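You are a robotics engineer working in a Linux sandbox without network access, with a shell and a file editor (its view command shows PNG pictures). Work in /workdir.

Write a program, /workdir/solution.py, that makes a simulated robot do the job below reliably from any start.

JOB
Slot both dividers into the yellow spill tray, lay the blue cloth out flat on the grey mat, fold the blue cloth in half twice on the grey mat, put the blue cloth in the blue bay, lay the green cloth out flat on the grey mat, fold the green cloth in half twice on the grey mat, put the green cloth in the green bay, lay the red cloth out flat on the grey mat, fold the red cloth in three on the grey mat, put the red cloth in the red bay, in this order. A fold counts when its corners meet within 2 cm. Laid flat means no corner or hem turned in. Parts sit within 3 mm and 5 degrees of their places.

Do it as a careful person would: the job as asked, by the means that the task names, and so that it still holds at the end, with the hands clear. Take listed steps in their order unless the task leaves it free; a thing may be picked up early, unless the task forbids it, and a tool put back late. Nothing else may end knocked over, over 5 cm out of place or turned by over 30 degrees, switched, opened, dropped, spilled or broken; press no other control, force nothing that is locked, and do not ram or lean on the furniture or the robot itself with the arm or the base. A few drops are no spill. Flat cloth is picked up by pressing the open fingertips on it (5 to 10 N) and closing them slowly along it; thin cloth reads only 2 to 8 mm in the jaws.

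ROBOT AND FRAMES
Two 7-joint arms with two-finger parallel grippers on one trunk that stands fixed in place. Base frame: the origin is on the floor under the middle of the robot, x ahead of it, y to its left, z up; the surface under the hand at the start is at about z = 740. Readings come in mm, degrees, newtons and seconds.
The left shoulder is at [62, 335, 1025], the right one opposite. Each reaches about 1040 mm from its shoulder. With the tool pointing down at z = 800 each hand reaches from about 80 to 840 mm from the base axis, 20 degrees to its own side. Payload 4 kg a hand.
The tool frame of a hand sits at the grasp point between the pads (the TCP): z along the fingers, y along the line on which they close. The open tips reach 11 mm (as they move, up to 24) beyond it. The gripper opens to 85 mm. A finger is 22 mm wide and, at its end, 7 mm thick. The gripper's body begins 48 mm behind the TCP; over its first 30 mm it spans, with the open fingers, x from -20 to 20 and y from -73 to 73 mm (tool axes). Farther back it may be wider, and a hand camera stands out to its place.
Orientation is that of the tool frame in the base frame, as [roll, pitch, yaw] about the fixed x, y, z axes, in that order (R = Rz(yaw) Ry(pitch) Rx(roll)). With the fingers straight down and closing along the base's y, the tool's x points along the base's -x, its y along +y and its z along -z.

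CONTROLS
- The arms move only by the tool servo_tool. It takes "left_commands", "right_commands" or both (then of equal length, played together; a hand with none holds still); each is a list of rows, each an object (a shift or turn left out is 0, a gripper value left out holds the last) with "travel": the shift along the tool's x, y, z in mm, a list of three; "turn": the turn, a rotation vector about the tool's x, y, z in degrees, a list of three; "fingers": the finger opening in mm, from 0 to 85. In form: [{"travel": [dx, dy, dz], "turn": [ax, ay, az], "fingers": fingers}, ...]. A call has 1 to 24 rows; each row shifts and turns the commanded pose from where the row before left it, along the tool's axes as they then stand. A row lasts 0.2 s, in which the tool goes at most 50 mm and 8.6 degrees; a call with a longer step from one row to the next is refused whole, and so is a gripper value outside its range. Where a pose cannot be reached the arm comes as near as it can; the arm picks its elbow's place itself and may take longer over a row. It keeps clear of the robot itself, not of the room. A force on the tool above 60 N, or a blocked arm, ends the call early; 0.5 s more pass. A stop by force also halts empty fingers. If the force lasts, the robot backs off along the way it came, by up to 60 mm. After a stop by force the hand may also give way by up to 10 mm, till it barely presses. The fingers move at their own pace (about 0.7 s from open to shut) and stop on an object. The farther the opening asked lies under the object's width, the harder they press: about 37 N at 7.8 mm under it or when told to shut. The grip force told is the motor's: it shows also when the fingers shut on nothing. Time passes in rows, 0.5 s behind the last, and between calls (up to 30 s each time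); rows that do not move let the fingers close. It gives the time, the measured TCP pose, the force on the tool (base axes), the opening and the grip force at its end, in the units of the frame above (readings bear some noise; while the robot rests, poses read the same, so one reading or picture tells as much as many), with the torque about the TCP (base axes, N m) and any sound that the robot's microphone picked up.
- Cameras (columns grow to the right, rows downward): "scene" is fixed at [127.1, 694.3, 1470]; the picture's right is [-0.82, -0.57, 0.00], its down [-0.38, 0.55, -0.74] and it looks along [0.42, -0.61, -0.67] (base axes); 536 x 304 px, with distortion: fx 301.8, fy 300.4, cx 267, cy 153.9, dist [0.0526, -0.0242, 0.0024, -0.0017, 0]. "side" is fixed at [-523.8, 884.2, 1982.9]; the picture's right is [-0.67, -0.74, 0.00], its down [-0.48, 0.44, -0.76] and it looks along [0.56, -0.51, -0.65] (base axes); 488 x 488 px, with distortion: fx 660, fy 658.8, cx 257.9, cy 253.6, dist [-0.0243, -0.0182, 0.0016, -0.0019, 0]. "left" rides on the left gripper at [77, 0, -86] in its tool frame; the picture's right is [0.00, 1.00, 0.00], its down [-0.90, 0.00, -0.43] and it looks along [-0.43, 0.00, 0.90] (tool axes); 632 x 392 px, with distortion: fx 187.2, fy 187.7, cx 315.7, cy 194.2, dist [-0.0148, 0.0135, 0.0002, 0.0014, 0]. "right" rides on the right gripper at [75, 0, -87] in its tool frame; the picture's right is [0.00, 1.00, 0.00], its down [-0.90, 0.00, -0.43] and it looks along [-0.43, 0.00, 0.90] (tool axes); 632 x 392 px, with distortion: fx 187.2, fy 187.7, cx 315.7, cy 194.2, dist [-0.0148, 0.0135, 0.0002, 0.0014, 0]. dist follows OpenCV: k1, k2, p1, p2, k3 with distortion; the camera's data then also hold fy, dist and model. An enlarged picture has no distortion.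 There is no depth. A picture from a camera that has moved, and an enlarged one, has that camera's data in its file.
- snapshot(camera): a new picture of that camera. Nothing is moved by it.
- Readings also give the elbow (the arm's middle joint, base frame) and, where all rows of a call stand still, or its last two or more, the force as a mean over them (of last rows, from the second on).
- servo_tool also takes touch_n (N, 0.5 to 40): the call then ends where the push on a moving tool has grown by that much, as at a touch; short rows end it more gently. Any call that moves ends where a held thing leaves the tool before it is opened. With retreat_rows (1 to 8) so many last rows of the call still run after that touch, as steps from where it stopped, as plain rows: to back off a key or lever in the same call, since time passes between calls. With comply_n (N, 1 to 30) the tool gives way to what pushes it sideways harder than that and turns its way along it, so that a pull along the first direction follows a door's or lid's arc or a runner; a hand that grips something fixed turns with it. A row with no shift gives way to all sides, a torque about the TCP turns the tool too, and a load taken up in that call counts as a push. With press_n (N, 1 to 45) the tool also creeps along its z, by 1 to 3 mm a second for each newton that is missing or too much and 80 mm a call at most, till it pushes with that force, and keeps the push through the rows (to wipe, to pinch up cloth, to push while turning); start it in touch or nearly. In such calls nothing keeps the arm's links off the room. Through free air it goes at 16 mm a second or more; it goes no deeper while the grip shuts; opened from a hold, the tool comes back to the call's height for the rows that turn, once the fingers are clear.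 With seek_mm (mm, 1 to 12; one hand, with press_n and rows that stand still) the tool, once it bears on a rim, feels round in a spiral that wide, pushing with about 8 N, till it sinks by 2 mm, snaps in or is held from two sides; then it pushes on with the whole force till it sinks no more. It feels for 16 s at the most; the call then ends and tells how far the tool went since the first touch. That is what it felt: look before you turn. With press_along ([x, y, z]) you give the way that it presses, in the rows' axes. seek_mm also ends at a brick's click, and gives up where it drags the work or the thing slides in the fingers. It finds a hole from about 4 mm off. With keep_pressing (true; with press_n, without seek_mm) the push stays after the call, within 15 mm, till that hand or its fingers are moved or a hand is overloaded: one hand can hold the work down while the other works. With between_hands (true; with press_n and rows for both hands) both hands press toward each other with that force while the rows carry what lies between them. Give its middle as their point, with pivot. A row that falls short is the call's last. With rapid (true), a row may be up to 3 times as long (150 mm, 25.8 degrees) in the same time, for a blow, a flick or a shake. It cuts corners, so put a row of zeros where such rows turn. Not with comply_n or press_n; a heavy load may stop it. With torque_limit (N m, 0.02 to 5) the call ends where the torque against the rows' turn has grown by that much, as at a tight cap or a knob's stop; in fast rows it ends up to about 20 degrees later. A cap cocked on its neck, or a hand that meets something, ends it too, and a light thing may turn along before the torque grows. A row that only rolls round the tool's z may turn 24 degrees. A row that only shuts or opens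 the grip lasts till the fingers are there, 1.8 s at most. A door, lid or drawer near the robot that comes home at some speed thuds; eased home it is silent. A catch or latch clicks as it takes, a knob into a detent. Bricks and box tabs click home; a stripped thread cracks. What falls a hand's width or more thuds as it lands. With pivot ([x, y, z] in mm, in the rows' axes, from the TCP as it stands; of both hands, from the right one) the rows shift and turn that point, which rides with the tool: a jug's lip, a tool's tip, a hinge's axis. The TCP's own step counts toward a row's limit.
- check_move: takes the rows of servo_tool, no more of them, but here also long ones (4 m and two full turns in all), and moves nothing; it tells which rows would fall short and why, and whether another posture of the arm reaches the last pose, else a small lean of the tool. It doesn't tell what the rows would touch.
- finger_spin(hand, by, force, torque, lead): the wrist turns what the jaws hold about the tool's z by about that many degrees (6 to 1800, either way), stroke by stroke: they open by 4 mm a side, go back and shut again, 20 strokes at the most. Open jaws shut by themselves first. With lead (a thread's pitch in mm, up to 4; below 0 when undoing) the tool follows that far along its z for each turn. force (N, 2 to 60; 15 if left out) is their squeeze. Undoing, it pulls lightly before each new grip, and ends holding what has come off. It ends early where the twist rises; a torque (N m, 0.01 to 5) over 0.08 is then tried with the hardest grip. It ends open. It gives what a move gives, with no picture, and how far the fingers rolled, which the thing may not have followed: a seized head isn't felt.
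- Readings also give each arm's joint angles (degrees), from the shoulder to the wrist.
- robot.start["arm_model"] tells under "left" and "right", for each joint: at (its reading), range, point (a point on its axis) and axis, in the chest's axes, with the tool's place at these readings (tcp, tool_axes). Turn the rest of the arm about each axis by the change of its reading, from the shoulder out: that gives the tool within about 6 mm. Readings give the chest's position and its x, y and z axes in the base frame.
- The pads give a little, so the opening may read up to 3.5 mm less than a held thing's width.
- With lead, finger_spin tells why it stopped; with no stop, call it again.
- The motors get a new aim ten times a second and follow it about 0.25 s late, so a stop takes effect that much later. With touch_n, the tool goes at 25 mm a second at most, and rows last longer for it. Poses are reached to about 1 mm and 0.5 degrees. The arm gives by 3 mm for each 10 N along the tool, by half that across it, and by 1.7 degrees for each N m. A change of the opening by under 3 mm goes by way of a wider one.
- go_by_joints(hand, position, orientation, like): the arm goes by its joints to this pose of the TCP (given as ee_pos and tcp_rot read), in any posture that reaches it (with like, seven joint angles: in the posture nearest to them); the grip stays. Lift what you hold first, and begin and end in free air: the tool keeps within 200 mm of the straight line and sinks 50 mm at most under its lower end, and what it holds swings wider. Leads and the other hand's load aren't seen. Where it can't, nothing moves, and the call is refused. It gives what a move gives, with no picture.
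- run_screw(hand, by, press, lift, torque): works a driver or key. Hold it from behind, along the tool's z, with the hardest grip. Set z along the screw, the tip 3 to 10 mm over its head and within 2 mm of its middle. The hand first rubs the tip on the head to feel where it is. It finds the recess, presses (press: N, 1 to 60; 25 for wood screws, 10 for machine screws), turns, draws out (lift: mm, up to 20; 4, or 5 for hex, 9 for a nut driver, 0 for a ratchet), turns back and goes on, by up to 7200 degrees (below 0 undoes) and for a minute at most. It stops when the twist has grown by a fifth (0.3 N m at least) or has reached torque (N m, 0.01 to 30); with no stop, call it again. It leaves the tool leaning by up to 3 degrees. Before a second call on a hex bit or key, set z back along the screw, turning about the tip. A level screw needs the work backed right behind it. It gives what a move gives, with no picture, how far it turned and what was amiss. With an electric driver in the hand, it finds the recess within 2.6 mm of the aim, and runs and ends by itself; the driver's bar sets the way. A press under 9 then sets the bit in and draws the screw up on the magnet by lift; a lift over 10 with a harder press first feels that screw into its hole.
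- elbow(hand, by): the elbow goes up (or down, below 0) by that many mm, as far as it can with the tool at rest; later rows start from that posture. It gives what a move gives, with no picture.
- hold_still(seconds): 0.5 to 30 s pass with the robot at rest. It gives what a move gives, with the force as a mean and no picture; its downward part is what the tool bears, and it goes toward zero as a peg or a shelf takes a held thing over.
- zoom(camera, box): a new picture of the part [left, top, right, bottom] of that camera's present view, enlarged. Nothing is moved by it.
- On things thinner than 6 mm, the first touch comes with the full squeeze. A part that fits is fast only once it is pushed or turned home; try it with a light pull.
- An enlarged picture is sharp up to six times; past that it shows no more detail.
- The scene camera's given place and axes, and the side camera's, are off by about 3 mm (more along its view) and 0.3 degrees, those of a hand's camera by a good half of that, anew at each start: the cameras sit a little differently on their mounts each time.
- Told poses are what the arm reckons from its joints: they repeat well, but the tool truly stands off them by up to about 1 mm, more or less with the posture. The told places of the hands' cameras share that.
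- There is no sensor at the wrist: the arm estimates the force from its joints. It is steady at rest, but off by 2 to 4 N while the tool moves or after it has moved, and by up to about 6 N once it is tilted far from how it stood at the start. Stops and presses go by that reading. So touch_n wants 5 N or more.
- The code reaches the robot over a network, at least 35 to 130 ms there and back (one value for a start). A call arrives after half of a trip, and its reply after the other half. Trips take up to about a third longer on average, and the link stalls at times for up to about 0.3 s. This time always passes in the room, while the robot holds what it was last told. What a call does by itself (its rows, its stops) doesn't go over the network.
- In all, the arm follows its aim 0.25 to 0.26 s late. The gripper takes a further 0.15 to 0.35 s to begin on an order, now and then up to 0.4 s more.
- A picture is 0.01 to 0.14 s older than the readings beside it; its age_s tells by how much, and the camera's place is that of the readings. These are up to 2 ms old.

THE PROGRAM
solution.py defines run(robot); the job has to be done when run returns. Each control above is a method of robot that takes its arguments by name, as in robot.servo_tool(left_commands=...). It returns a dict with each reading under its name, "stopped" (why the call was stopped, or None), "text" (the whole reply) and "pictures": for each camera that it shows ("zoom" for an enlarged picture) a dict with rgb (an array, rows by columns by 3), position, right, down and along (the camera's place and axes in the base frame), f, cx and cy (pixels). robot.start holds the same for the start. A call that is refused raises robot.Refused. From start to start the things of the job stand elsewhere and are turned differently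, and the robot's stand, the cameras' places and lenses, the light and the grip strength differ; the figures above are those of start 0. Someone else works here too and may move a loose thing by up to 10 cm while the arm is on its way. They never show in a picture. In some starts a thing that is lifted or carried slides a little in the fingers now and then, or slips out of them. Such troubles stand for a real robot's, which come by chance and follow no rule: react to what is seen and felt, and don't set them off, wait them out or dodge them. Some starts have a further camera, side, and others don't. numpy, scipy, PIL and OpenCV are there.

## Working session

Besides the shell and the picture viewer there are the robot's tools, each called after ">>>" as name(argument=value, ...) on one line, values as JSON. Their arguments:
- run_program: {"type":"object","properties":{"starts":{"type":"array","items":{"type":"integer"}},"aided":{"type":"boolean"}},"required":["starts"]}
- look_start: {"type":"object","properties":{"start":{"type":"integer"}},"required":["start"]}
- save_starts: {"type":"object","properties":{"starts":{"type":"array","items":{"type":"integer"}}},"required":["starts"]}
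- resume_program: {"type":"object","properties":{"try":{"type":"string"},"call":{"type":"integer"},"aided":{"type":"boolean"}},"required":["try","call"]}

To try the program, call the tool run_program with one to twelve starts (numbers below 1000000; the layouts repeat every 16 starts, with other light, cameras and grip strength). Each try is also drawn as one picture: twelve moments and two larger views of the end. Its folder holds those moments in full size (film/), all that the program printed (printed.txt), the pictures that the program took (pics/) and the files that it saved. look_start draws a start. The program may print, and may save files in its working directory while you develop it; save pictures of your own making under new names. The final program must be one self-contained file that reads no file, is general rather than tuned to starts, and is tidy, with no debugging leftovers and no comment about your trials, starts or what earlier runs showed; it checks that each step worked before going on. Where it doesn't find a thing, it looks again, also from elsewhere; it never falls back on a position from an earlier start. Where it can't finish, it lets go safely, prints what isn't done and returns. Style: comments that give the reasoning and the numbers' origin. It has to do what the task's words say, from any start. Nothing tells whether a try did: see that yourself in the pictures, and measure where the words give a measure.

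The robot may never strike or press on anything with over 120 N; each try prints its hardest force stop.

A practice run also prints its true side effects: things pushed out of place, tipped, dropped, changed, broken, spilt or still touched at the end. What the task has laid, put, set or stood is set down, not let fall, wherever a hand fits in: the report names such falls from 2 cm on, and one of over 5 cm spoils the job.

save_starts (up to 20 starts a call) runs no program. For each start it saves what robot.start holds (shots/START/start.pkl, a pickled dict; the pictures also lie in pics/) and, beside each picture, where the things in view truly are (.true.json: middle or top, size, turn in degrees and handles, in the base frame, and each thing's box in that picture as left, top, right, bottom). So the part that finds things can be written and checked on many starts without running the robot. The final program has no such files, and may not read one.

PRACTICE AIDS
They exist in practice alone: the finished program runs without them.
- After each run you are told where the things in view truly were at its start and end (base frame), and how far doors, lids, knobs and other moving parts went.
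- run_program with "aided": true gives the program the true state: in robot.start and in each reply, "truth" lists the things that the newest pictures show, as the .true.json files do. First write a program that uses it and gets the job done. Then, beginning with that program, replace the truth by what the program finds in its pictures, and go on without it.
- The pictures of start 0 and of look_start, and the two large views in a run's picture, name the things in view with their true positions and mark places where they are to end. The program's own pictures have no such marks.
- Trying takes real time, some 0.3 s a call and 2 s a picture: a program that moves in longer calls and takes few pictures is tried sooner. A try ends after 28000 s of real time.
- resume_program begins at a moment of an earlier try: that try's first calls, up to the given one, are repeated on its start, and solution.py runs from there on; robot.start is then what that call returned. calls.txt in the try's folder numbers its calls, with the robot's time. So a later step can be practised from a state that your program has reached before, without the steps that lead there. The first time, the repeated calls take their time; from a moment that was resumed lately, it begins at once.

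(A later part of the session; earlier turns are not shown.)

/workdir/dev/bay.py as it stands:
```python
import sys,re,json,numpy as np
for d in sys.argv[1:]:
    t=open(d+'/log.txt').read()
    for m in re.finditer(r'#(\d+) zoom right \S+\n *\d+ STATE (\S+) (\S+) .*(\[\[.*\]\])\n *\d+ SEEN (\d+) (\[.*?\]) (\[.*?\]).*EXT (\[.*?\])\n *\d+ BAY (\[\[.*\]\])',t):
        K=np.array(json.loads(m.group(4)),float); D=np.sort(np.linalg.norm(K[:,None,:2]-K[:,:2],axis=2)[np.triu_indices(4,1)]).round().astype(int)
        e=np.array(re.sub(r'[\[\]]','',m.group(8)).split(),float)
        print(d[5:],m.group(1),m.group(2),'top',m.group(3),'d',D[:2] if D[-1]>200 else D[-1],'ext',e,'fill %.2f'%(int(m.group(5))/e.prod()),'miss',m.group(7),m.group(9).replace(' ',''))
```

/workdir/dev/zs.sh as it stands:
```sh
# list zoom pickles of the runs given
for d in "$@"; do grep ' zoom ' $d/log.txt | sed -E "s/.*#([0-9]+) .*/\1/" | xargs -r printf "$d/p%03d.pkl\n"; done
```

```bash
cd /workdir; python3 dev/ops.py runs/049_* | grep -v NOPLAN | cut -c1-150; python3 dev/bay.py runs/049_*
```

```text
== 049_start32 ['686.7']  begin red  > 0.27;
   lay232 R24L8 2.1,4.8@1,3:22,37 s326 r1.6,0.0 > 0.5;
   lay219 L2R8 9.9,2.3@0,1:15,20 s220 r1.6,0.0 > 0.78;
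   lay204 R2L8 7.6,2.1@2,3:22,35 s212 r2.1,0.0 > 0.81;
   lay254T L8R8 2.8,3.2@0,1:16,26 s256 r2.1,0.0 > 0.82;
   lay180 L2R8 9.2,9.2@1,2:14,9 s179 r5.5,2.1 > 0.75;
   lay222T L0R0 6.9,2.8@1,0:16,7 s273 r0.0,8.7 > 0.35;
   lay356 R0L8 8.1,3.2@0,2:26,9 s279 > 0.46;
   lay203 R2L2 2.1,2.8@3,2:17,34 s232 r2.3,2.8 > 0.75;
   lay235 L2R8 2.3,2.8@1,0:16,20 s252 r1.6,2.1 > 0.92 z 10 12 1 9 | 294 227 295 259 m 8 21 3 0;
   lay264W R8L2 9.9,5.5@0,1:13,18 r0.0,2.1 > 0.92 z 1 5 11 1 | 291 237 300 241 m 0 0 10 6;
   lay262W L8R8 2.3,9.2@1,0:11,16 r1.6,0.0 > 0.94 z 26 14 1 13 | 299 244 288 251 m 5 11 10 5;
   lay268W L8R8 2.3,2.3@2,3:13,8 r1.6,2.1 > 0.97 z 1 1 14 1 | 298 249 293 256 m 7 4 2 6;
   smooth7 L8 > 0.97 z 1 1 14 1 | 297 249 295 256 m 5 4 2 6;
   foldA R0L0 4.8,2.3 > 0.67 z 17 7 18 11 d 93 97 237 241 | e 201 260;
   foldC L9R9 2.8,2.8 > 0.34 z 16 3 16 3 d 75 81 232 236 | e 108 264;
   stow R9 9.9 > 0.25 z 4 28 17 10 d 46 69 165 180 | e 132 219;
   fetch  >;
   single L8 miss@0:25 > 0.25 !left hand out of reach, approached as fa;
   fetch  >;
   single L32 3.7@3:21 > 0.29 !(left hand): arm was blocked; commanded  !TROUBLE time;
== 049_start33 ['511.0']  begin red  > 0.23;
   single L16 2.1@1:18 > 0.41;
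   lay356 R0L0 2.9,3.2@1,3:20,14 s323 > 0.49;
   lay158 L8R2 2.9,2.5@3,0:21,14 s171 r1.5,2.1 > 0.72;
   lay261W L2R2 4.0,8.7@3,2:20,59 r3.2,0.0 > 0.82;
   lay255 L2R8 2.1,2.9@0,1:16,19 s255 r0.0,2.1 > 0.92 z 5 19 3 2 | 288 235 297 245 m 10 3 12 1;
   lay257W L2R8 2.9,2.1@3,2:2,17 r1.5,0.0 > 0.94 z 2 1 3 6 | 226 288 262 299 m 12 3 13 5;
   lay270W L2R8 2.5,4.4@0,1:15,11 r2.1,1.5 > 0.98 z 7 13 2 4 | 300 251 294 252 m 13 3 3 0;
   smooth12 L1 > 0.98 z 6 13 2 3 | 300 250 296 252 m 13 3 3 2;
   lay268W L2R8 7.6,2.5@3,2:4,16 r2.1,1.5 > 1.0 z 1 1 10 5 | 298 255 296 257 m 3 6 1 10;
   smooth9 L1 > 1.0 z 1 1 10 13 | 298 254 296 257 m 4 6 1 2;
   foldA R0L0 2.5,2.5 > 0.67 z 10 7 11 1 d 101 103 251 253 | e 204 262;
   foldC R3L3 2.1,2.9 > 0.36 z 5 5 6 21 d 78 90 247 256 | e 100 263;
   stow L9R9 9.7,9.7 > 0.33 z 7 6 6 22 d 76 85 246 247 | e 99 249;
== 049_start34 ['564.5']  begin red  > 0.25;
   lay232 L2R2 2.8,2.8@3,1:20,17 s272 r1.7,2.8 > 0.5;
   lay229 R2L2 1.7,2.5@2,3:14,32 s246 r0.0,2.0 > 0.92 z 10 1 1 14 | 255 304 259 253 m 4 2 5 20;
   lay273W R16L2 2.0,2.8@2,3:17,14 r1.7,2.5 > 0.98 z 1 12 11 4 | 297 261 294 244 m 2 3 7 5;
   lay267W L2R16 2.5,1.7@3,2:20,15 r1.7,0.0 > 0.98 z 8 1 1 14 | 256 295 249 297 m 6 1 2 2;
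   lay267W L2R16 2.0,2.5@0,1:18,17 r0.0,1.7 > 0.98 z 1 16 1 3 | 300 253 293 252 m 4 3 7 0;
   foldA R0L8 2.8,5.3 > 0.67 z 3 1 1 6 d 99 99 248 251 | e 206 257;
   foldC L3R3 2.8,7.6 > 0.35 z 15 14 15 12 d 80 93 225 247 | e 176 271;
   lay229 L2R2 4.8,5.6@3,0:9,22 s233 r5.3,7.6 > 0.38;
   lay222 R2L8 2.5,2.0@1,2:19,20 s220 r1.7,0.0 > 0.34;
   lay225 R2L8 2.5,2.0@1,2:16,17 s226 r8.1,8.1 > 0.93 z 4 1 4 10 | 273 254 272 258 m 5 1 3 5;
   lay221W R2L2 2.5,2.5@1,2:11,23 r2.8,1.7 > 0.94 z 1 11 9 1 | 258 273 255 292 m 2 4 9 7;
   lay260W L2R16 2.5,2.5@3,2:14,16 r1.7,2.0 > 0.98 z 7 1 12 14 | 258 287 255 294 m 14 3 2 2;
   smooth13 L1 > 0.99 z 7 1 12 14 | 297 259 284 255 m 2 10 2 2 !TROUBLE time;
== 049_start35 ['638.0']  begin red  > 0.24;
   lay232 L2R8 2.3,2.9@3,1:20,16 s268 r0.0,2.3 > 0.43;
   lay201 R2L2 2.0,2.3@2,3:14,41 s210 r1.6,1.6 > 0.64;
   lay229 R8L2 2.3,1.6@2,3:19,38 s228 r2.0,4.0 > 0.8;
   lay200 R8L8 2.0,2.9@1,2:15,14 s213 r1.6,2.0 > 0.79;
   lay255T R0L0 6.4,2.0@1,0:23,27 s257 r0.0,0.0 > 0.82;
   lay249 L2R8 2.3,2.3@3,2:16,20 s254 r1.6,1.2 > 0.92 z 1 1 11 11 | 297 248 291 241 m 14 14 17 1;
   lay256W R8L8 9.6,1.6@2,3:19,14 r1.6,0.0 > 0.97 z 3 6 17 2 | 243 298 260 286 m 7 5 3 4;
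   lay267W R8L8 1.6,2.0@1,0:16,18 r1.2,1.6 > 0.95 z 9 5 1 4 | 298 227 297 263 m 3 2 4 2 !right hand out of reach, approached as f;
   lay267W R8L8 2.0,3.2@2,3:15,17 r1.6,1.6 > 0.95 z 1 1 13 10 | 299 260 297 225 m 5 3 3 1;
   lay267W R8L8 2.3,2.3@1,0:17,19 r1.6,1.6 > 0.99 z 11 16 1 2 | 255 296 256 299 m 1 4 8 1;
   smooth7 L1 > 1.0 z 11 16 1 5 | 254 295 256 298 m 1 4 2 0;
   foldA R0L0 2.9,2.0 > 0.66 z 1 19 6 7 d 99 101 240 255 | e 203 258;
   foldC R3L3 2.3,2.0 > 0.35 z 18 12 5 10 d 69 87 239 244 | e 103 262;
   stow L9R9 7.5,8.8 > 0.32 z 23 18 8 14 d 63 87 232 243 | e 111 257;
   fetch  >;
   single R0 2.0@2:23 > 0.29 !TROUBLE time;
== 049_start36 ['527.4']  begin red  > 0.23;
   lay144 L2R2 3.0,3.3@3,0:24,69 s165 r1.9,1.9 > 0.56;
   lay203 R2L2 1.5,1.9@2,3:22,19 s207 r0.0,1.5 > 0.78;
   single L0 3.0@3:22 > 0.54;
   lay151T L8R8 2.2,3.0@1,0:29,69 s147 r1.5,3.0 > 0.71;
   lay232 L2R2 3.0,2.2@1,2:18,14 s223 r1.5,1.5 > 0.97 z 3 9 11 3 | 290 257 295 255 m 16 1 3 3;
   lay263W L2R8 2.2,1.9@1,0:18,17 r1.5,1.5 > 0.97 z 12 11 1 12 | 255 296 258 288 m 18 0 2 4;
   smooth17 L1 > 0.97 z 12 11 1 14 | 253 298 259 288 m 7 1 3 4;
   foldA R0L8 3.0,1.9 > 0.67 z 1 14 3 1 d 101 113 233 241 | e 203 264;
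   foldC L9R3 3.0,2.2 > 0.32 z 10 19 1 23 d 65 80 227 228 | e 99 261;
   stow R9 9.2 > 0.2 z 4 41 52 22 d 35 63 119 136 | e 154 169 !right upper arm leant on something, up t;
   fetch  >;
   single L0 miss@3:24 > 0.2 !left hand out of reach, approached as fa;
   fetch  >;
   single L0 miss@3:38 > 0.2 !left hand out of reach, approached as fa;
   fetch  >;
   single L8 miss@0:24 > 0.2 !left hand out of reach, approached as fa;
   fetch  >;
   single L8 miss@0:42 > 0.2 !left hand out of reach, approached as fa;
   fetch  >;
   single L8 miss@3:50 > 0.2 !left hand out of reach, approached as fa;
   fetch  >;
   single L16 miss@0:54 > !left hand out of reach, approached as fa !left hand out of reach, approached as fa !TROUBLE red cloth is not to be seen;
== 049_start37 ['543.1']  begin red  > 0.26;
   single L16 2.0@1:20 > 0.47;
   lay232 L8R8 2.3,3.3@3,0:19,30 s148 r1.7,2.0 > 0.84;
   lay261 R2L2 2.3,2.3@2,3:20,15 s259 r1.7,1.7 > 0.95 z 7 1 9 10 | 254 296 252 294 m 18 4 2 26;
   smooth17 L1 >;
   smooth25 L1 > 0.97 z 11 1 9 10 | 254 296 250 293 m 15 3 2 4;
   lay265W R8L8 2.0,2.3@2,3:22,15 r0.0,2.0 > 0.98 z 1 17 3 1 | 298 258 298 249 m 10 2 11 5;
   lay269W L2R8 2.3,2.3@3,2:12,18 r1.7,1.7 > 0.98 z 9 1 10 12 | 254 295 257 296 m 9 3 3 4;
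   smooth9 L1 > 0.99 z 9 1 10 12 | 254 295 257 297 m 5 3 3 4;
   foldA R0L8 2.3,2.3 > 0.66 z 1 3 10 1 d 98 101 250 254 | e 211 267 !left hand out of reach, approached as fa !left hand out of reach, approached as 
   foldC R3L3 miss > 0.66 z 1 3 10 1 d 98 101 250 254 | e 207 264 !left hand out of reach, approached as fa !left hand out of reach, approached as fa 
   foldC R3L3 miss > 0.66 z 1 3 10 1 d 98 101 250 254 | e 203 261 !left hand out of reach, approached as fa !left hand out of reach, approached as fa 
   foldC R3L3 2.3,8.9 > 0.34 z 16 3 8 18 d 86 87 247 258 | e 105 264;
   stow L9R9 9.6,4.0 > 0.33 z 18 7 6 20 d 82 82 237 244 | e 113 248;
   fetch  >;
   single L24 10.6@1:26 > 0.32 !right hand out of reach, approached as f !left hand out of reach, approached as fa !left hand out of reach, approached
   fetch  >;
   single R0 2.3@2:33 > 0.33 !TROUBLE time;
== 049_start38 ['541.6']  begin red  > 0.24;
   lay232 L2R2 2.9,2.4@3,1:20,17 s334 r2.0,1.5 > 0.49;
   lay356 R0L0 2.9,2.4@1,3:17,9 s359 > 0.47;
   lay356 R8L8 2.0,3.3@1,3:9,12 s357 > 0.51;
   lay246 L2R2 1.5,2.4@0,1:13,19 s249 r0.0,1.5 > 0.93 z 1 13 3 11 | 281 238 293 261 m 2 4 6 2;
   lay264W R8L2 2.4,2.0@1,0:10,18 r1.5,1.5 > 0.95 z 15 8 1 10 | 245 300 257 285 m 1 3 5 12;
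   smooth12 L8 > 0.95 z 5 8 1 11 | 244 299 256 285 m 1 3 5 3;
   lay268W R8L2 2.0,2.0@2,3:17,13 r1.5,1.5 > 0.99 z 13 13 12 1 | 256 297 258 298 m 1 5 3 10;
   smooth9 L8 > 0.99 z 14 13 11 1 | 297 259 296 253 m 7 2 7 3;
   foldA R0L0 2.0,2.0 > 0.67 z 1 13 13 11 d 94 97 243 250 | e 202 259;
   foldC R3L3 2.9,2.4 > 0.35 z 17 11 14 5 d 77 79 240 246 | e 110 264 !right hand out of reach, approached as f;
   stow R9 8.4 > 0.25 z 18 10 4 16 d 40 59 167 191 | e 167 187;
   fetch  >;
   single L24 3.3@1:21 > 0.3 !left hand out of reach, approached as fa !(left hand): arm was blocked (hand on ot !(left hand): arm was blocked (hand o
   fetch  >;
   single L16 miss@2:25 > 0.3 !left hand out of reach, approached as fa !left hand out of reach, approached as fa;
   fetch  >;
   single L32 3.5@1:16 > 0.33 !TROUBLE time;
== 049_start39 ['538.1']  begin red  > 0.24;
   lay232 L2R8 2.6,3.6@3,1:19,18 s244 r2.0,9.2 > 0.39;
   lay356 R0L0 6.3,9.2@1,3:50,14 s310 > 0.31;
   lay356 R0L0 3.6,3.3@1,3:65,12 s304 > 0.29;
   lay356 R0L0 3.3,3.3@1,3:65,15 s301 > 0.41;
   lay149 R8L8 5.6,3.3@0,3:20,26 s169 r0.0,2.6 > 0.61;
   lay254 L2R2 9.2,5.0@3,2:17,60 s261 r3.3,2.3 > 0.78;
   lay259 L2R2 2.6,2.3@0,1:21,18 s265 r2.3,2.0 > 0.97 z 1 12 6 17 | 255 297 252 298 m 1 2 11 7;
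   smooth11 L1 > 0.97 z 2 12 6 17 | 255 296 254 297 m 1 2 6 7;
   foldA R0L0 2.6,3.3 > 0.68 z 13 1 1 16 d 103 105 240 253 | e 203 259;
   foldC L3R3 miss > 0.68 z 13 1 1 16 d 103 105 240 253 | e 203 258 !right hand out of reach, approached as f !right hand out of reach, approached as 
   foldC L3R3 miss > 0.68 z 13 1 1 16 d 103 105 240 253 | e 203 259 !right hand out of reach, approached as f !right hand out of reach, approached as 
   foldC L3R3 miss > 0.68 z 13 1 1 16 d 103 105 240 253 | e 204 259 !right hand out of reach, approached as f !right hand out of reach, approached as 
   foldC L3R3 miss > 0.68 z 13 1 1 16 d 103 105 240 253 | e 204 259 !right hand out of reach, approached as f !right hand out of reach, approached as 
   lay224 R8L2 2.6,2.3@2,1:18,17 s226 r2.0,2.0 > 0.96 z 8 16 10 16 | 255 294 258 285 m 3 8 2 1;
   lay227W R24L32 2.6,2.3@2,1:18,13 r2.0,1.7 > 0.95 z 7 1 3 1 | 256 287 252 285 m 0 3 14 5 !TROUBLE time;
== 049_start40 ['672.1']  begin red  > 0.25;
   lay232 R16L2 1.9,3.1@1,3:18,16 s333 r0.0,3.7 > 0.42;
   lay356 R0L8 3.1,1.9@1,3:24,28 s304 > 0.48;
   lay356 R0L0 3.1,2.8@1,3:17,26 s299 > 0.47;
   lay154T R0L16 4.7,2.8@0,3:24,45 s158 r0.0,5.3 > 0.47;
   lay198 R2L8 4.0,2.8@0,1:12,13 s228 r0.0,2.8 > 0.72;
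   lay174 R16L2 2.5,2.8@0,3:21,15 s190 r0.0,2.5 > 0.79;
   lay229 L2R8 2.5,2.5@2,1:19,6 s230 r1.6,1.9 > 0.94 z 2 1 10 5 | 254 279 256 293 m 26 10 6 0;
   lay226W R8L16 2.5,1.6@1,2:12,16 r1.6,0.0 > 0.96 z 7 15 2 19 | 253 287 258 295 m 2 3 3 15;
   lay257W R8L8 2.5,2.5@1,0:10,14 r1.6,1.6 > 0.94 z 7 1 1 2 | 251 294 255 286 m 3 6 17 2 !right hand out of reach, approached as f;
   smooth16 L1 > 0.95 z 7 1 1 1 | 250 297 254 285 m 3 6 6 1;
   lay266W R8L8 1.9,2.5@2,3:16,19 r1.2,0.0 > 0.96 z 2 18 8 9 | 254 294 254 292 m 4 5 3 3;
   foldA R0L8 2.5,1.9 > 0.65 z 8 22 14 2 d 93 117 245 246 | e 209 264 !left hand out of reach, approached as fa !left hand out of reach, approached as
   foldC R3L3 miss > 0.65 z 8 22 14 2 d 93 117 245 246 | e 206 261 !left hand out of reach, approached as fa !left hand out of reach, approached as fa
   foldC R3L3 miss > 0.65 z 8 22 14 2 d 93 117 245 246 | e 205 261 !left hand out of reach, approached as fa !left hand out of reach, approached as fa
   foldC R3L3 miss > 0.65 z 8 22 14 2 d 93 117 245 246 | e 201 259 !left hand out of reach, approached as fa !left hand out of reach, approached as fa
   foldC R3L3 3.7,2.5 > 0.34 z 11 11 7 16 d 74 86 236 247 | e 101 263;
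   stow R3 4.7 > 0.27 z 39 14 10 25 d 42 66 167 193 | e 147 225;
   fetch  >;
   single L24 miss@2:28 > 0.27 !left hand out of reach, approached as fa !(left hand): arm was blocked (hand on ot;
   fetch  >;
   single R0 6.5@1:23 > 0.26 !TROUBLE time;
== 049_start42 ['534.1']  begin red  > 0.25;
   lay356 R8L0 2.4,6.3@1,3:19,15 s273 > 0.43;
   lay232 R8L8 2.8,2.4@1,0:18,18 s232 r2.1,1.8 > 0.6;
   lay182 R2L8 2.4,2.1@0,3:17,14 s209 r1.8,0.0 > 0.93 z 14 16 0 9 | 285 256 288 239 m 13 2 6 2;
   lay258W L2R2 2.4,2.4@3,2:10,19 r1.8,1.8 > 0.97 z 3 2 11 1 | 296 257 291 257 m 4 19 1 10;
   smooth19 L1 >;
   smooth9 L1 > 0.97 z 2 1 10 1 | 287 257 296 258 m 2 22 5 9;
   lay227W R2L8 2.4,2.4@3,0:7,19 r1.8,1.8 > 0.97 z 12 18 3 12 | 255 292 255 292 m 3 0 2 14;
   smooth14 L1 > 0.97 z 12 10 3 12 | 292 255 293 255 m 1 3 0 2;
   foldA R0L0 4.5,2.1 > 0.67 z 1 13 5 1 d 98 101 252 258 | e 199 262;
   foldC L3R3 2.8,2.4 > 0.35 z 16 6 4 19 d 78 81 254 254 | e 103 263;
   stow R3 7.3 > 0.27 z 6 12 4 12 d 62 79 214 233 | e 113 234;
   fetch  >;
   single R0 2.4@3:31 > 0.31;
   lay215 R2L2 3.5,3.1@0,3:18,4 s284 r2.4,1.8 > 0.4;
   lay246 R2L8 8.4,2.4@1,3:78,30 s282 r1.8,2.4 > 0.48 !TROUBLE time;
== 049_start43 ['678.6']  begin red  > 0.25;
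   lay232 L2R2 2.6,2.6@3,1:22,17 s332 r2.6,1.6 > 0.51;
   lay191 L2R2 3.5,1.3@2,1:20,32 s211 r1.3,0.0 > 0.89 | 256 238 290 262 m 9 3 5 7;
   lay260W L2R2 1.9,2.6@2,3:17,16 r1.6,0.0 > 0.94 z 1 20 16 4 | 250 284 248 298 m 4 2 0 8;
   lay266W L2R16 2.6,1.9@1,0:14,18 r1.6,1.6 > 0.99 z 12 10 0 4 | 258 299 249 297 m 3 5 4 3;
   foldA R0L0 1.9,1.9 > 0.66 z 1 13 5 10 d 94 109 250 256 | e 204 260;
   foldC L3R3 1.9,2.6 > 0.33 z 14 15 13 5 d 80 91 251 255 | e 104 267;
   stow L9R3 7.0,2.9 > 0.82 z 17 9 4 7 d 226 248 256 256 | e 296 271;
   fetch  >;
   single R0 1.6@0:32 > 0.46;
   lay223 R2L2 6.4,2.9@1,0:17,1 s214 r1.6,2.6 > 0.89 | 248 265 260 285 m 11 6 4 5;
   lay230W R2L2 1.6,2.6@1,2:12,13 r0.0,1.6 > 0.94 z 1 6 14 8 | 254 283 253 295 m 1 3 10 10;
   lay264W L2R16 1.6,2.6@3,2:9,15 r0.3,1.6 > 0.95 z 16 1 8 11 | 248 294 247 293 m 6 4 5 4;
   foldA R8L8 1.9,1.9 > 0.66 z 1 4 10 1 d 95 113 246 253 | e 210 261;
   foldC R9L3 2.6,1.6 > 0.35 z 16 3 5 17 d 74 86 244 254 | e 112 265;
   stow L9R3 2.6,3.8 > 0.33 z 16 5 13 20 d 52 80 237 244 | e 114 256;
   fetch  >;
   single L32 3.2@1:15 > 0.33 !left hand out of reach, approached as fa !(left hand): arm was blocked (hand on ot !(left hand): arm was blocked (hand 
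   fetch  >;
   single R0 2.6@2:18 > 0.33 !TROUBLE time;
== 049_start45 ['551.4']  begin red  > 0.24;
   single L8 2.3@1:18 > 0.63;
   lay199 R16L8 3.1,2.7@3,2:9,39 s207 r2.1,1.7 > 0.74;
   lay188T L0R8 3.6,8.0@2,1:31,29 s248 r0.0,2.1 > 0.34;
   lay356 R0L0 4.0,6.1@1,3:17,22 s288 > 0.39;
   lay356 R0L0 8.8,2.7@1,3:13,14 s318 > 0.41;
   lay232T L24R8 3.6,6.1@1,2:11,27 s229 r2.7,2.3 > 0.72 !left hand out of reach, approached as fa;
   lay218 L2R2 2.1,2.1@3,2:6,10 s233 r2.3,0.0 > 0.75;
   lay232T L0R8 2.7,3.6@3,0:24,25 s238 r0.0,0.0 > 0.93 z 21 9 0 34 | 282 252 292 256 m 0 8 30 4;
   lay250W L2R2 9.2,8.4@1,0:14,9 r1.3,3.1 > 0.96 z 8 7 1 10 | 261 259 261 259 m 5 6 12 15;
   lay222WT R0L0 3.6,2.7@1,2:27,25 r0.0,0.0 > 0.89 | 245 273 255 273 m 0 1 3 10;
   lay243W R16L8 miss@1,0:11,15 > 0.87 | 244 271 251 273 m 1 4 5 10;
   lay235 R8L8 5.2,2.3@2,3:15,16 s235 r4.8,1.7 > 0.83 !TROUBLE time;
049_start32 305 0.25 top 782.0 d [46 69] ext [132. 219.] fill 0.64 miss [46. 25.  8.  1.] [[-104,18],[-92,62],[73,53],[103,-9]]
049_start32 307 0.25 top 782.0 d [46 69] ext [119. 220.] fill 0.70 miss [56. 21.  8.  1.] [[-104,18],[-92,62],[73,53],[103,-9]]
049_start32 311 0.25 top 782.0 d [46 69] ext [119. 221.] fill 0.70 miss [57. 21.  8.  1.] [[-104,18],[-92,62],[73,53],[103,-9]]
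049_start33 245 0.33 top 763.0 d [76 85] ext [ 99. 249.] fill 0.90 miss [0. 0. 1. 1.] [[-121,40],[-119,-45],[127,-46],[126,30]]
049_start35 283 0.32 top 773.0 d [63 87] ext [111. 257.] fill 0.79 miss [15.  1.  2.  1.] [[-128,20],[-107,-39],[125,-40],[120,47]]
049_start35 285 0.32 top 773.0 d [63 87] ext [112. 256.] fill 0.80 miss [13.  1.  2.  1.] [[-128,20],[-107,-39],[125,-40],[120,47]]
049_start36 217 0.2 top 802.0 d 172 ext [154. 169.] fill 0.57 miss [12. 12. 10. 24.] [[104,24],[96,58],[-22,75],[-68,32]]
049_start36 219 0.2 top 802.0 d 172 ext [147. 168.] fill 0.57 miss [14.  9.  8. 16.] [[104,24],[96,58],[-22,75],[-68,32]]
049_start36 223 0.2 top 802.0 d 172 ext [147. 168.] fill 0.57 miss [16.  8.  8. 12.] [[104,24],[96,58],[-22,75],[-68,32]]
049_start36 227 0.2 top 802.0 d 172 ext [148. 167.] fill 0.57 miss [15.  8.  9. 13.] [[104,24],[96,58],[-22,75],[-68,32]]
049_start36 231 0.2 top 802.0 d 172 ext [147. 167.] fill 0.58 miss [17.  8.  8. 12.] [[104,24],[96,58],[-22,75],[-68,32]]
049_start36 235 0.2 top 802.0 d 172 ext [147. 168.] fill 0.57 miss [15.  9.  8. 12.] [[104,24],[96,58],[-22,75],[-68,32]]
049_start36 239 0.2 top 802.0 d 172 ext [148. 168.] fill 0.57 miss [15.  9.  8. 12.] [[104,24],[96,58],[-22,75],[-68,32]]
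049_start37 225 0.33 top 766.0 d [82 82] ext [113. 248.] fill 0.80 miss [1. 5. 1. 7.] [[-120,41],[-119,-41],[118,-41],[124,41]]
049_start37 227 0.33 top 766.0 d [82 82] ext [114. 247.] fill 0.80 miss [1. 3. 1. 7.] [[-120,41],[-119,-41],[118,-41],[124,41]]
049_start37 254 0.32 top 775.0 d [81 84] ext [103. 262.] fill 0.87 miss [1. 6. 1. 2.] [[-141,18],[-143,-63],[109,-41],[91,41]]
049_start38 213 0.25 top 783.0 d [40 59] ext [167. 187.] fill 0.59 miss [49. 43.  2.  2.] [[83,64],[100,8],[-106,28],[-84,61]]
049_start38 215 0.25 top 783.0 d [40 59] ext [161. 186.] fill 0.59 miss [ 0. 45. 49.  0.] [[83,64],[100,8],[-106,28],[-84,61]]
049_start38 243 0.3 top 778.0 d [45 57] ext [138. 238.] fill 0.64 miss [23. 32.  0.  3.] [[143,42],[129,-1],[-85,-8],[-65,45]]
049_start38 247 0.3 top 778.0 d [45 57] ext [139. 238.] fill 0.64 miss [ 3. 23. 32.  0.] [[143,42],[129,-1],[-85,-8],[-65,45]]
049_start40 292 0.27 top 782.0 d [42 66] ext [147. 225.] fill 0.60 miss [ 1. 26. 26.  3.] [[81,53],[105,18],[-121,-13],[-86,43]]
049_start40 294 0.27 top 782.0 d [42 66] ext [141. 224.] fill 0.60 miss [ 0. 26. 30.  1.] [[81,53],[105,18],[-121,-13],[-86,43]]
049_start40 298 0.27 top 782.0 d [42 66] ext [140. 224.] fill 0.60 miss [ 1. 26. 30.  2.] [[81,53],[105,18],[-121,-13],[-86,43]]
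049_start42 208 0.27 top 779.0 d [62 79] ext [113. 234.] fill 0.74 miss [31. 10.  5.  3.] [[-123,-1],[-102,57],[112,52],[115,-27]]
049_start42 210 0.27 top 779.0 d [62 79] ext [112. 233.] fill 0.76 miss [31. 13.  4.  3.] [[-123,-1],[-102,57],[112,52],[115,-27]]
049_start43 177 0.82 top 789.0 d [226 248] ext [296. 271.] fill 0.78 miss [ 8. 11.  3. 38.] [[120,-32],[103,223],[-123,222],[-128,-34]]
049_start43 179 0.82 top 789.0 d [226 248] ext [287. 272.] fill 0.79 miss [10. 10.  2.  2.] [[120,-32],[103,223],[-123,222],[-128,-34]]
049_start43 279 0.33 top 770.0 d [52 80] ext [114. 256.] fill 0.80 miss [2. 0. 0. 8.] [[-118,43],[-126,-8],[108,-48],[129,29]]
049_start43 281 0.33 top 770.0 d [52 80] ext [114. 255.] fill 0.80 miss [ 2.  0.  0. 11.] [[-118,43],[-126,-8],[108,-48],[129,29]]
049_start43 309 0.33 top 797.0 d [50 80] ext [126. 279.] fill 0.70 miss [ 8.  0. 13.  5.] [[-187,51],[-186,1],[37,-40],[51,39]]
```

```bash
cd /workdir; for r in 045 046 047 048 049; do echo $r $(cat runs/${r}_*/log.txt | grep REGRIP | awk '{n++; if ($3 ~ /\[0\.[0-4]/ || $4 ~ /^0\.[0-4]/) m++} END {print n, m}'); done; for s in 37 39; do grep -A400 'OP foldA' runs/049_start$s/log.txt | grep '#' | grep -v zoom | sed -n 5,16p | sed 's/F=\[[^]]*\] //g; s/approached as far as the arm can//' | cut -c1-330; echo; done; grep -A12 'OP single' runs/049_start36/log.txt | grep '#' | sed -n 8,10p | sed 's/F=\[[^]]*\] //g; s/approached as far as the arm can//' | cut -c1-400; grep -A22 'OP stow' runs/049_start36/log.txt | grep '#' | sed 's/F=\[[^]]*\] //g' | cut -c1-300
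```

```text
045 20 4
046 48 18
047
048 50 18
049 85 36
 750 #174 t=371.3  L p=[585.7   5.6 853.2] gap=2.3 q=[ 21  60 -24  48  16  82 142] R p=[366.6   6.8 853.7] gap=2.3 q=[ 26  38 -34 100  26  51 109] 
 762 #175 t=374.0  L p=[584.8 156.5 767. ] gap=2.3 q=[-22  68 -50  78  19  53 165] R p=[365.9 157.4 768.2] gap=2.3 q=[ 61  78 -17  29  28 103 110] 
 768 #176 t=375.9  L p=[584.7 156.5 767.3] gap=14.9 q=[-22  68 -50  78  19  53 164] R p=[366.3 157.3 768.6] gap=13.9 q=[ 61  78 -17  29  28 103 110] 
 772 #177 t=377.9  L p=[589.1 169.8 790.6] gap=14.5 q=[-25  68 -54  77  22  57 162] R p=[366.5 172.2 793. ] gap=14.5 q=[ 63  80 -16  18  28 110 114] 
 773 #178 t=379.2  L p=[589.2 170.7 850.3] gap=40.3 q=[-25  63 -57  76  19  62 161] R p=[366.2 172.2 851.9] gap=40.3 q=[ 64  78 -16  12  28 118 116] 
 776 #179 t=382.2  L p=[534.5 130.  926. ] gap=40.3 q=[ -12   94 -134   84   88  117  176] R p=[387.8 -40.7 894.9] gap=40.3 q=[46 36 -6 88 16 71 51] !! left hand out of reach, : row 9 (row 9: joint 6, 7 at its end (1 is at the shoulder); short by 4.0 mm and 3.0 degrees)
 777 #180 t=383.2  L p=[533.  129.3 927.1] gap=40.3 q=[ -12   94 -134   84   87  117  175] !! left hand out of reach, : row 1 (row 1: joint 6, 7 at its end (1 is at the shoulder); short by 10.0 mm and 7.0 degrees)
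 782 #182 t=386.2  L p=[533.  129.5 926.2] gap=38.3 q=[ -12   94 -134   84   87  117  176] R p=[386.6 -39.9 890.2] gap=38.3 q=[45 36 -7 90 16 69 56] !! left hand out of reach, : row 1 (row 1: joint 6, 7 at its end (1 is at the shoulder); short by 13.0 mm and 7.0 degrees)
 784 #183 t=387.9  L p=[531.5 128.9 996.3] gap=38.3 q=[ -12   85 -134   77   81  118  175] R p=[386.8 -40.8 959.8] gap=38.3 q=[44 31 -8 84 15 80 58] 
 785 #184 t=388.7  L p=[531.5 129.1 996.2] gap=38.3 q=[ -12   85 -134   77   81  118  175] R p=[388.  -62.2 959.5] gap=38.3 q=[42 28 -7 88 14 76 53] !! left hand out of reach, : row 1 (row 1: joint 6, 7 at its end (1 is at the shoulder); short by 8.0 mm and 8.0 degrees)
 786 #185 t=389.6  L p=[530.4 128.8 996.3] gap=38.3 q=[ -12   85 -134   77   81  118  175] !! left hand out of reach, : row 1 (row 1: joint 6, 7 at its end (1 is at the shoulder); short by 7.0 mm and 7.0 degrees)
 789 #187 t=391.5  L p=[529.8 127.7 995.2] gap=38.3 q=[ -12   85 -133   78   81  118  175] R p=[387.1 -60.1 951.9] gap=38.3 q=[42 28 -8 89 14 74 58] !! left hand out of reach, : row 1 (row 1: joint 6, 7 at its end (1 is at the shoulder); short by 15.0 mm and 7.0 degrees)

 927 #186 t=411.7  L p=[368.8 161.6 882.1] gap=2.6 q=[ 22  20  -7 118   3  43 -32] R p=[581.  159.4 880.6] gap=2.6 q=[ 43  64   0  30   0  82 -43] 
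 943 #187 t=414.7  L p=[368.7 -20.9 767.2] gap=2.6 q=[ 60  58   4  73  13  75 -64] R p=[582.2 -21.2 766.3] gap=2.3 q=[  2  57 -25  85 -15  34  -3] 
 947 #188 t=415.9  L p=[368.7 -20.6 768.3] gap=13.5 q=[ 60  58   4  73  13  75 -64] R p=[581.9 -21.9 765.3] gap=14.5 q=[  2  57 -25  85 -15  34  -3] 
 952 #189 t=417.1  L p=[368.5 -35.5 792.4] gap=13.5 q=[ 61  58   4  70  12  79 -64] R p=[581.7 -35.7 789.9] gap=13.5 q=[  1  54 -25  85 -15  36  -3] 
 954 #190 t=419.0  L p=[368.8 -36.3 852.2] gap=39.9 q=[ 61  53   4  68  12  86 -62] R p=[581.9 -35.9 849.1] gap=40.3 q=[  1  48 -24  84 -16  43  -6] 
 957 #191 t=421.4  L p=[ 445.9   73.8 1051.9] gap=39.6 q=[ 33  22   0  78   0  80 -33] R p=[ 419.5 -320.5  960.6] gap=40.3 q=[ -8  13 -11 109   3  58  -4] 
 964 #193 t=426.2  L p=[364.3 168.7 835.5] gap=38.0 q=[ 25  24  -1 124  -4  31 -22] R p=[579.4 159.5 836.6] gap=38.3 q=[ 44  80  -9   1  11 101 -44] !! right hand out of reach, : row 12 (row 12: joint 4 at its end (1 is at the shoulder); short by 10.0 mm and 0.0 degrees)
 966 #194 t=427.9  L p=[364.9 168.9 870.2] gap=38.0 q=[ 25  19  -1 121  -3  38 -23] R p=[578.3 157.9 859.8] gap=38.3 q=[ 44  78  -4   1   6 102 -44] !! right hand out of reach, : row 1 (row 1: joint 4 at its end (1 is at the shoulder); short by 12.0 mm and 0.0 degrees)
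 971 #195 t=432.5  L p=[ 443.8   80.  1052.2] gap=38.0 q=[ 32  21  -1  80   0  79 -33] R p=[ 419.1 -319.9  960.3] gap=38.3 q=[ -2  13  -4 109   1  58  -3] 
 978 #197 t=437.5  L p=[364.2 170.2 835.9] gap=38.0 q=[ 24  24  -2 124  -3  31 -23] R p=[580.2 160.  837.5] gap=38.3 q=[ 44  79  -3   3   5  99 -44] !! right hand out of reach, : row 12 (row 12: joint 4 at its end (1 is at the shoulder); short by 9.0 mm and 0.0 degrees)
 980 #198 t=439.1  L p=[364.3 170.  872.1] gap=38.0 q=[ 24  19  -2 121  -3  39 -23] R p=[578.8 159.3 860.9] gap=38.3 q=[ 44  78   0   2   2 102 -44] !! right hand out of reach, : row 1 (row 1: joint 4 at its end (1 is at the shoulder); short by 12.0 mm and 0.0 degrees)
 984 #199 t=442.9  L p=[ 443.7   78.3 1052. ] gap=38.0 q=[ 32  21  -2  80   1  79 -33] R p=[ 420.2 -321.9  959.6] gap=38.3 q=[  2  13   2 109  -1  58   0] 

1105 #222 t=477.3  L p=[420.4 449.3 959.6] gap=41.4 q=[-26  16 -10 105   3  59  15] R p=[ 369.6 -239.8 1022.2] gap=30.0 q=[ -1   4 -18 107   2  69 -18] 
1106 #223 zoom right single
1114 #224 t=483.1  L p=[ 348.6 -291.8  846.9] gap=41.4 q=[  73   64   28   38  -25   82 -139] R p=[ 441.6 -279.8  969.9] gap=30.0 q=[ -4  16 -14 103   4  61 -12] !! left hand out of reach, : row 17 (row 17: the arm would meet the other arm; short by 3.0 mm and 0.0 degrees)
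1029 #208 t=447.1  L p=[419.5 449.9 958.3] gap=24.8 q=[-18  15   0 106   0  59  19] R p=[375.8  45.4 834.8] gap=46.2 q=[ 28  44 -28  90  14  54 -59] 
1031 #209 t=448.1  R p=[374.9  47.3 768.3] gap=46.2 q=[ 29  50 -27  92  17  46 -60] 
1038 #210 t=450.3 {'press_n': 7.0} R p=[374.6  47.4 765.6] gap=46.2 q=[ 29  50 -26  92  17  45 -60] 
1050 #211 t=453.4 {'press_n': 7.0} R p=[375.2  67.9 768.4] gap=9.2 q=[ 31  51 -26  89  17  46 -61] 
1077 #212 t=459.2  R p=[ 414.2 -348.3  797.1] gap=8.9 q=[-21  36 -24 115  19  40 -14] !! the right upper arm leant on something, up to 76 N | stopped in row 22 (right hand): the arm was blocked (upper arm on something outside); the commanded pose is now the measured one
1082 #213 t=460.5  R p=[ 414.2 -348.3  797.2] gap=30.0 q=[-21  36 -24 115  19  40 -14] 
1084 #214 t=461.7  R p=[ 414.3 -348.1  887.6] gap=30.0 q=[-25  26 -28 110  12  54  -9] 
1085 #215 t=462.9  L p=[420.2 449.6 960.6] gap=24.8 q=[-18  15   0 106   0  59  19] R p=[ 370.1 -323.6 1021.7] gap=30.0 q=[-29   4 -32 108   2  69  -4] 
1087 #216 t=465.2 {'hand': 'right'} R p=[ 370.1 -324.6 1021.6] gap=30.0 q=[-10   3 -12 108   1  69  -2] 
1088 #217 zoom right stow
```

```bash
cd /workdir; f(){ grep -B0 'zoom left foldC' runs/049_start$1/log.txt | tail -1 | sed -E 's/.*#([0-9]+) .*/\1/' | xargs printf "runs/049_start$1/p%03d.pkl "; }; HALF=175 python3 dev/show.py 4 380 $(f 33) $(f 35) $(f 37) $(f 43) runs/049_start33/p245.pkl runs/049_start35/p283.pkl runs/049_start37/p225.pkl runs/049_start43/p279.pkl
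```

```text
(no output)
```

View /tmp/m.png

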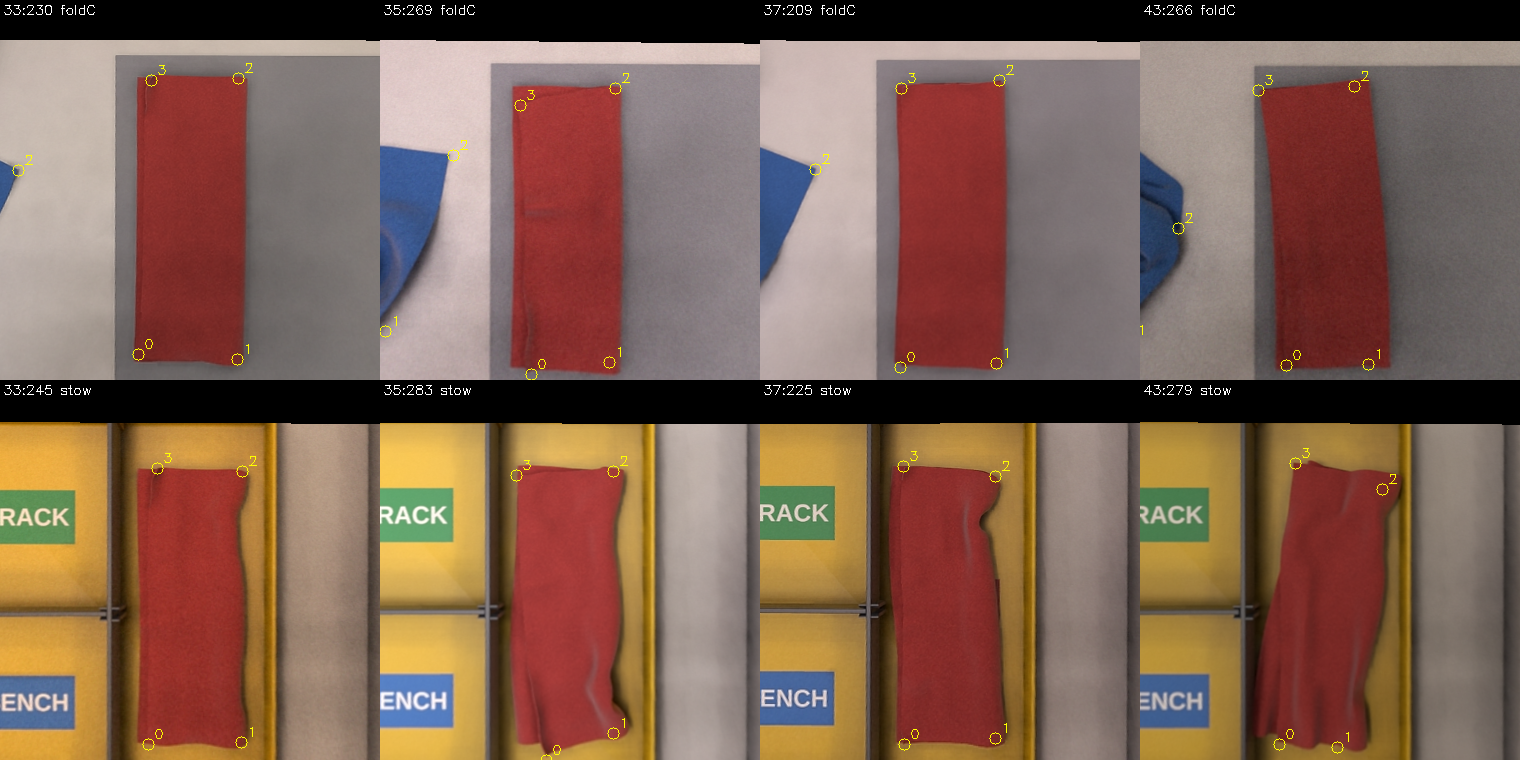

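```bash
cd /workdir; g(){ grep 'zoom left \(lay\|single\|smooth\)' runs/049_start$1/log.txt | sed -E 's/.*#([0-9]+) .*/\1/' | head -$2 | xargs printf "runs/049_start$1/p%03d.pkl "; }; HALF=200 python3 dev/show.py 8 240 $(g 32 12) $(g 35 10) $(g 45 12) $(g 40 6)
```

```text
(no output)
```

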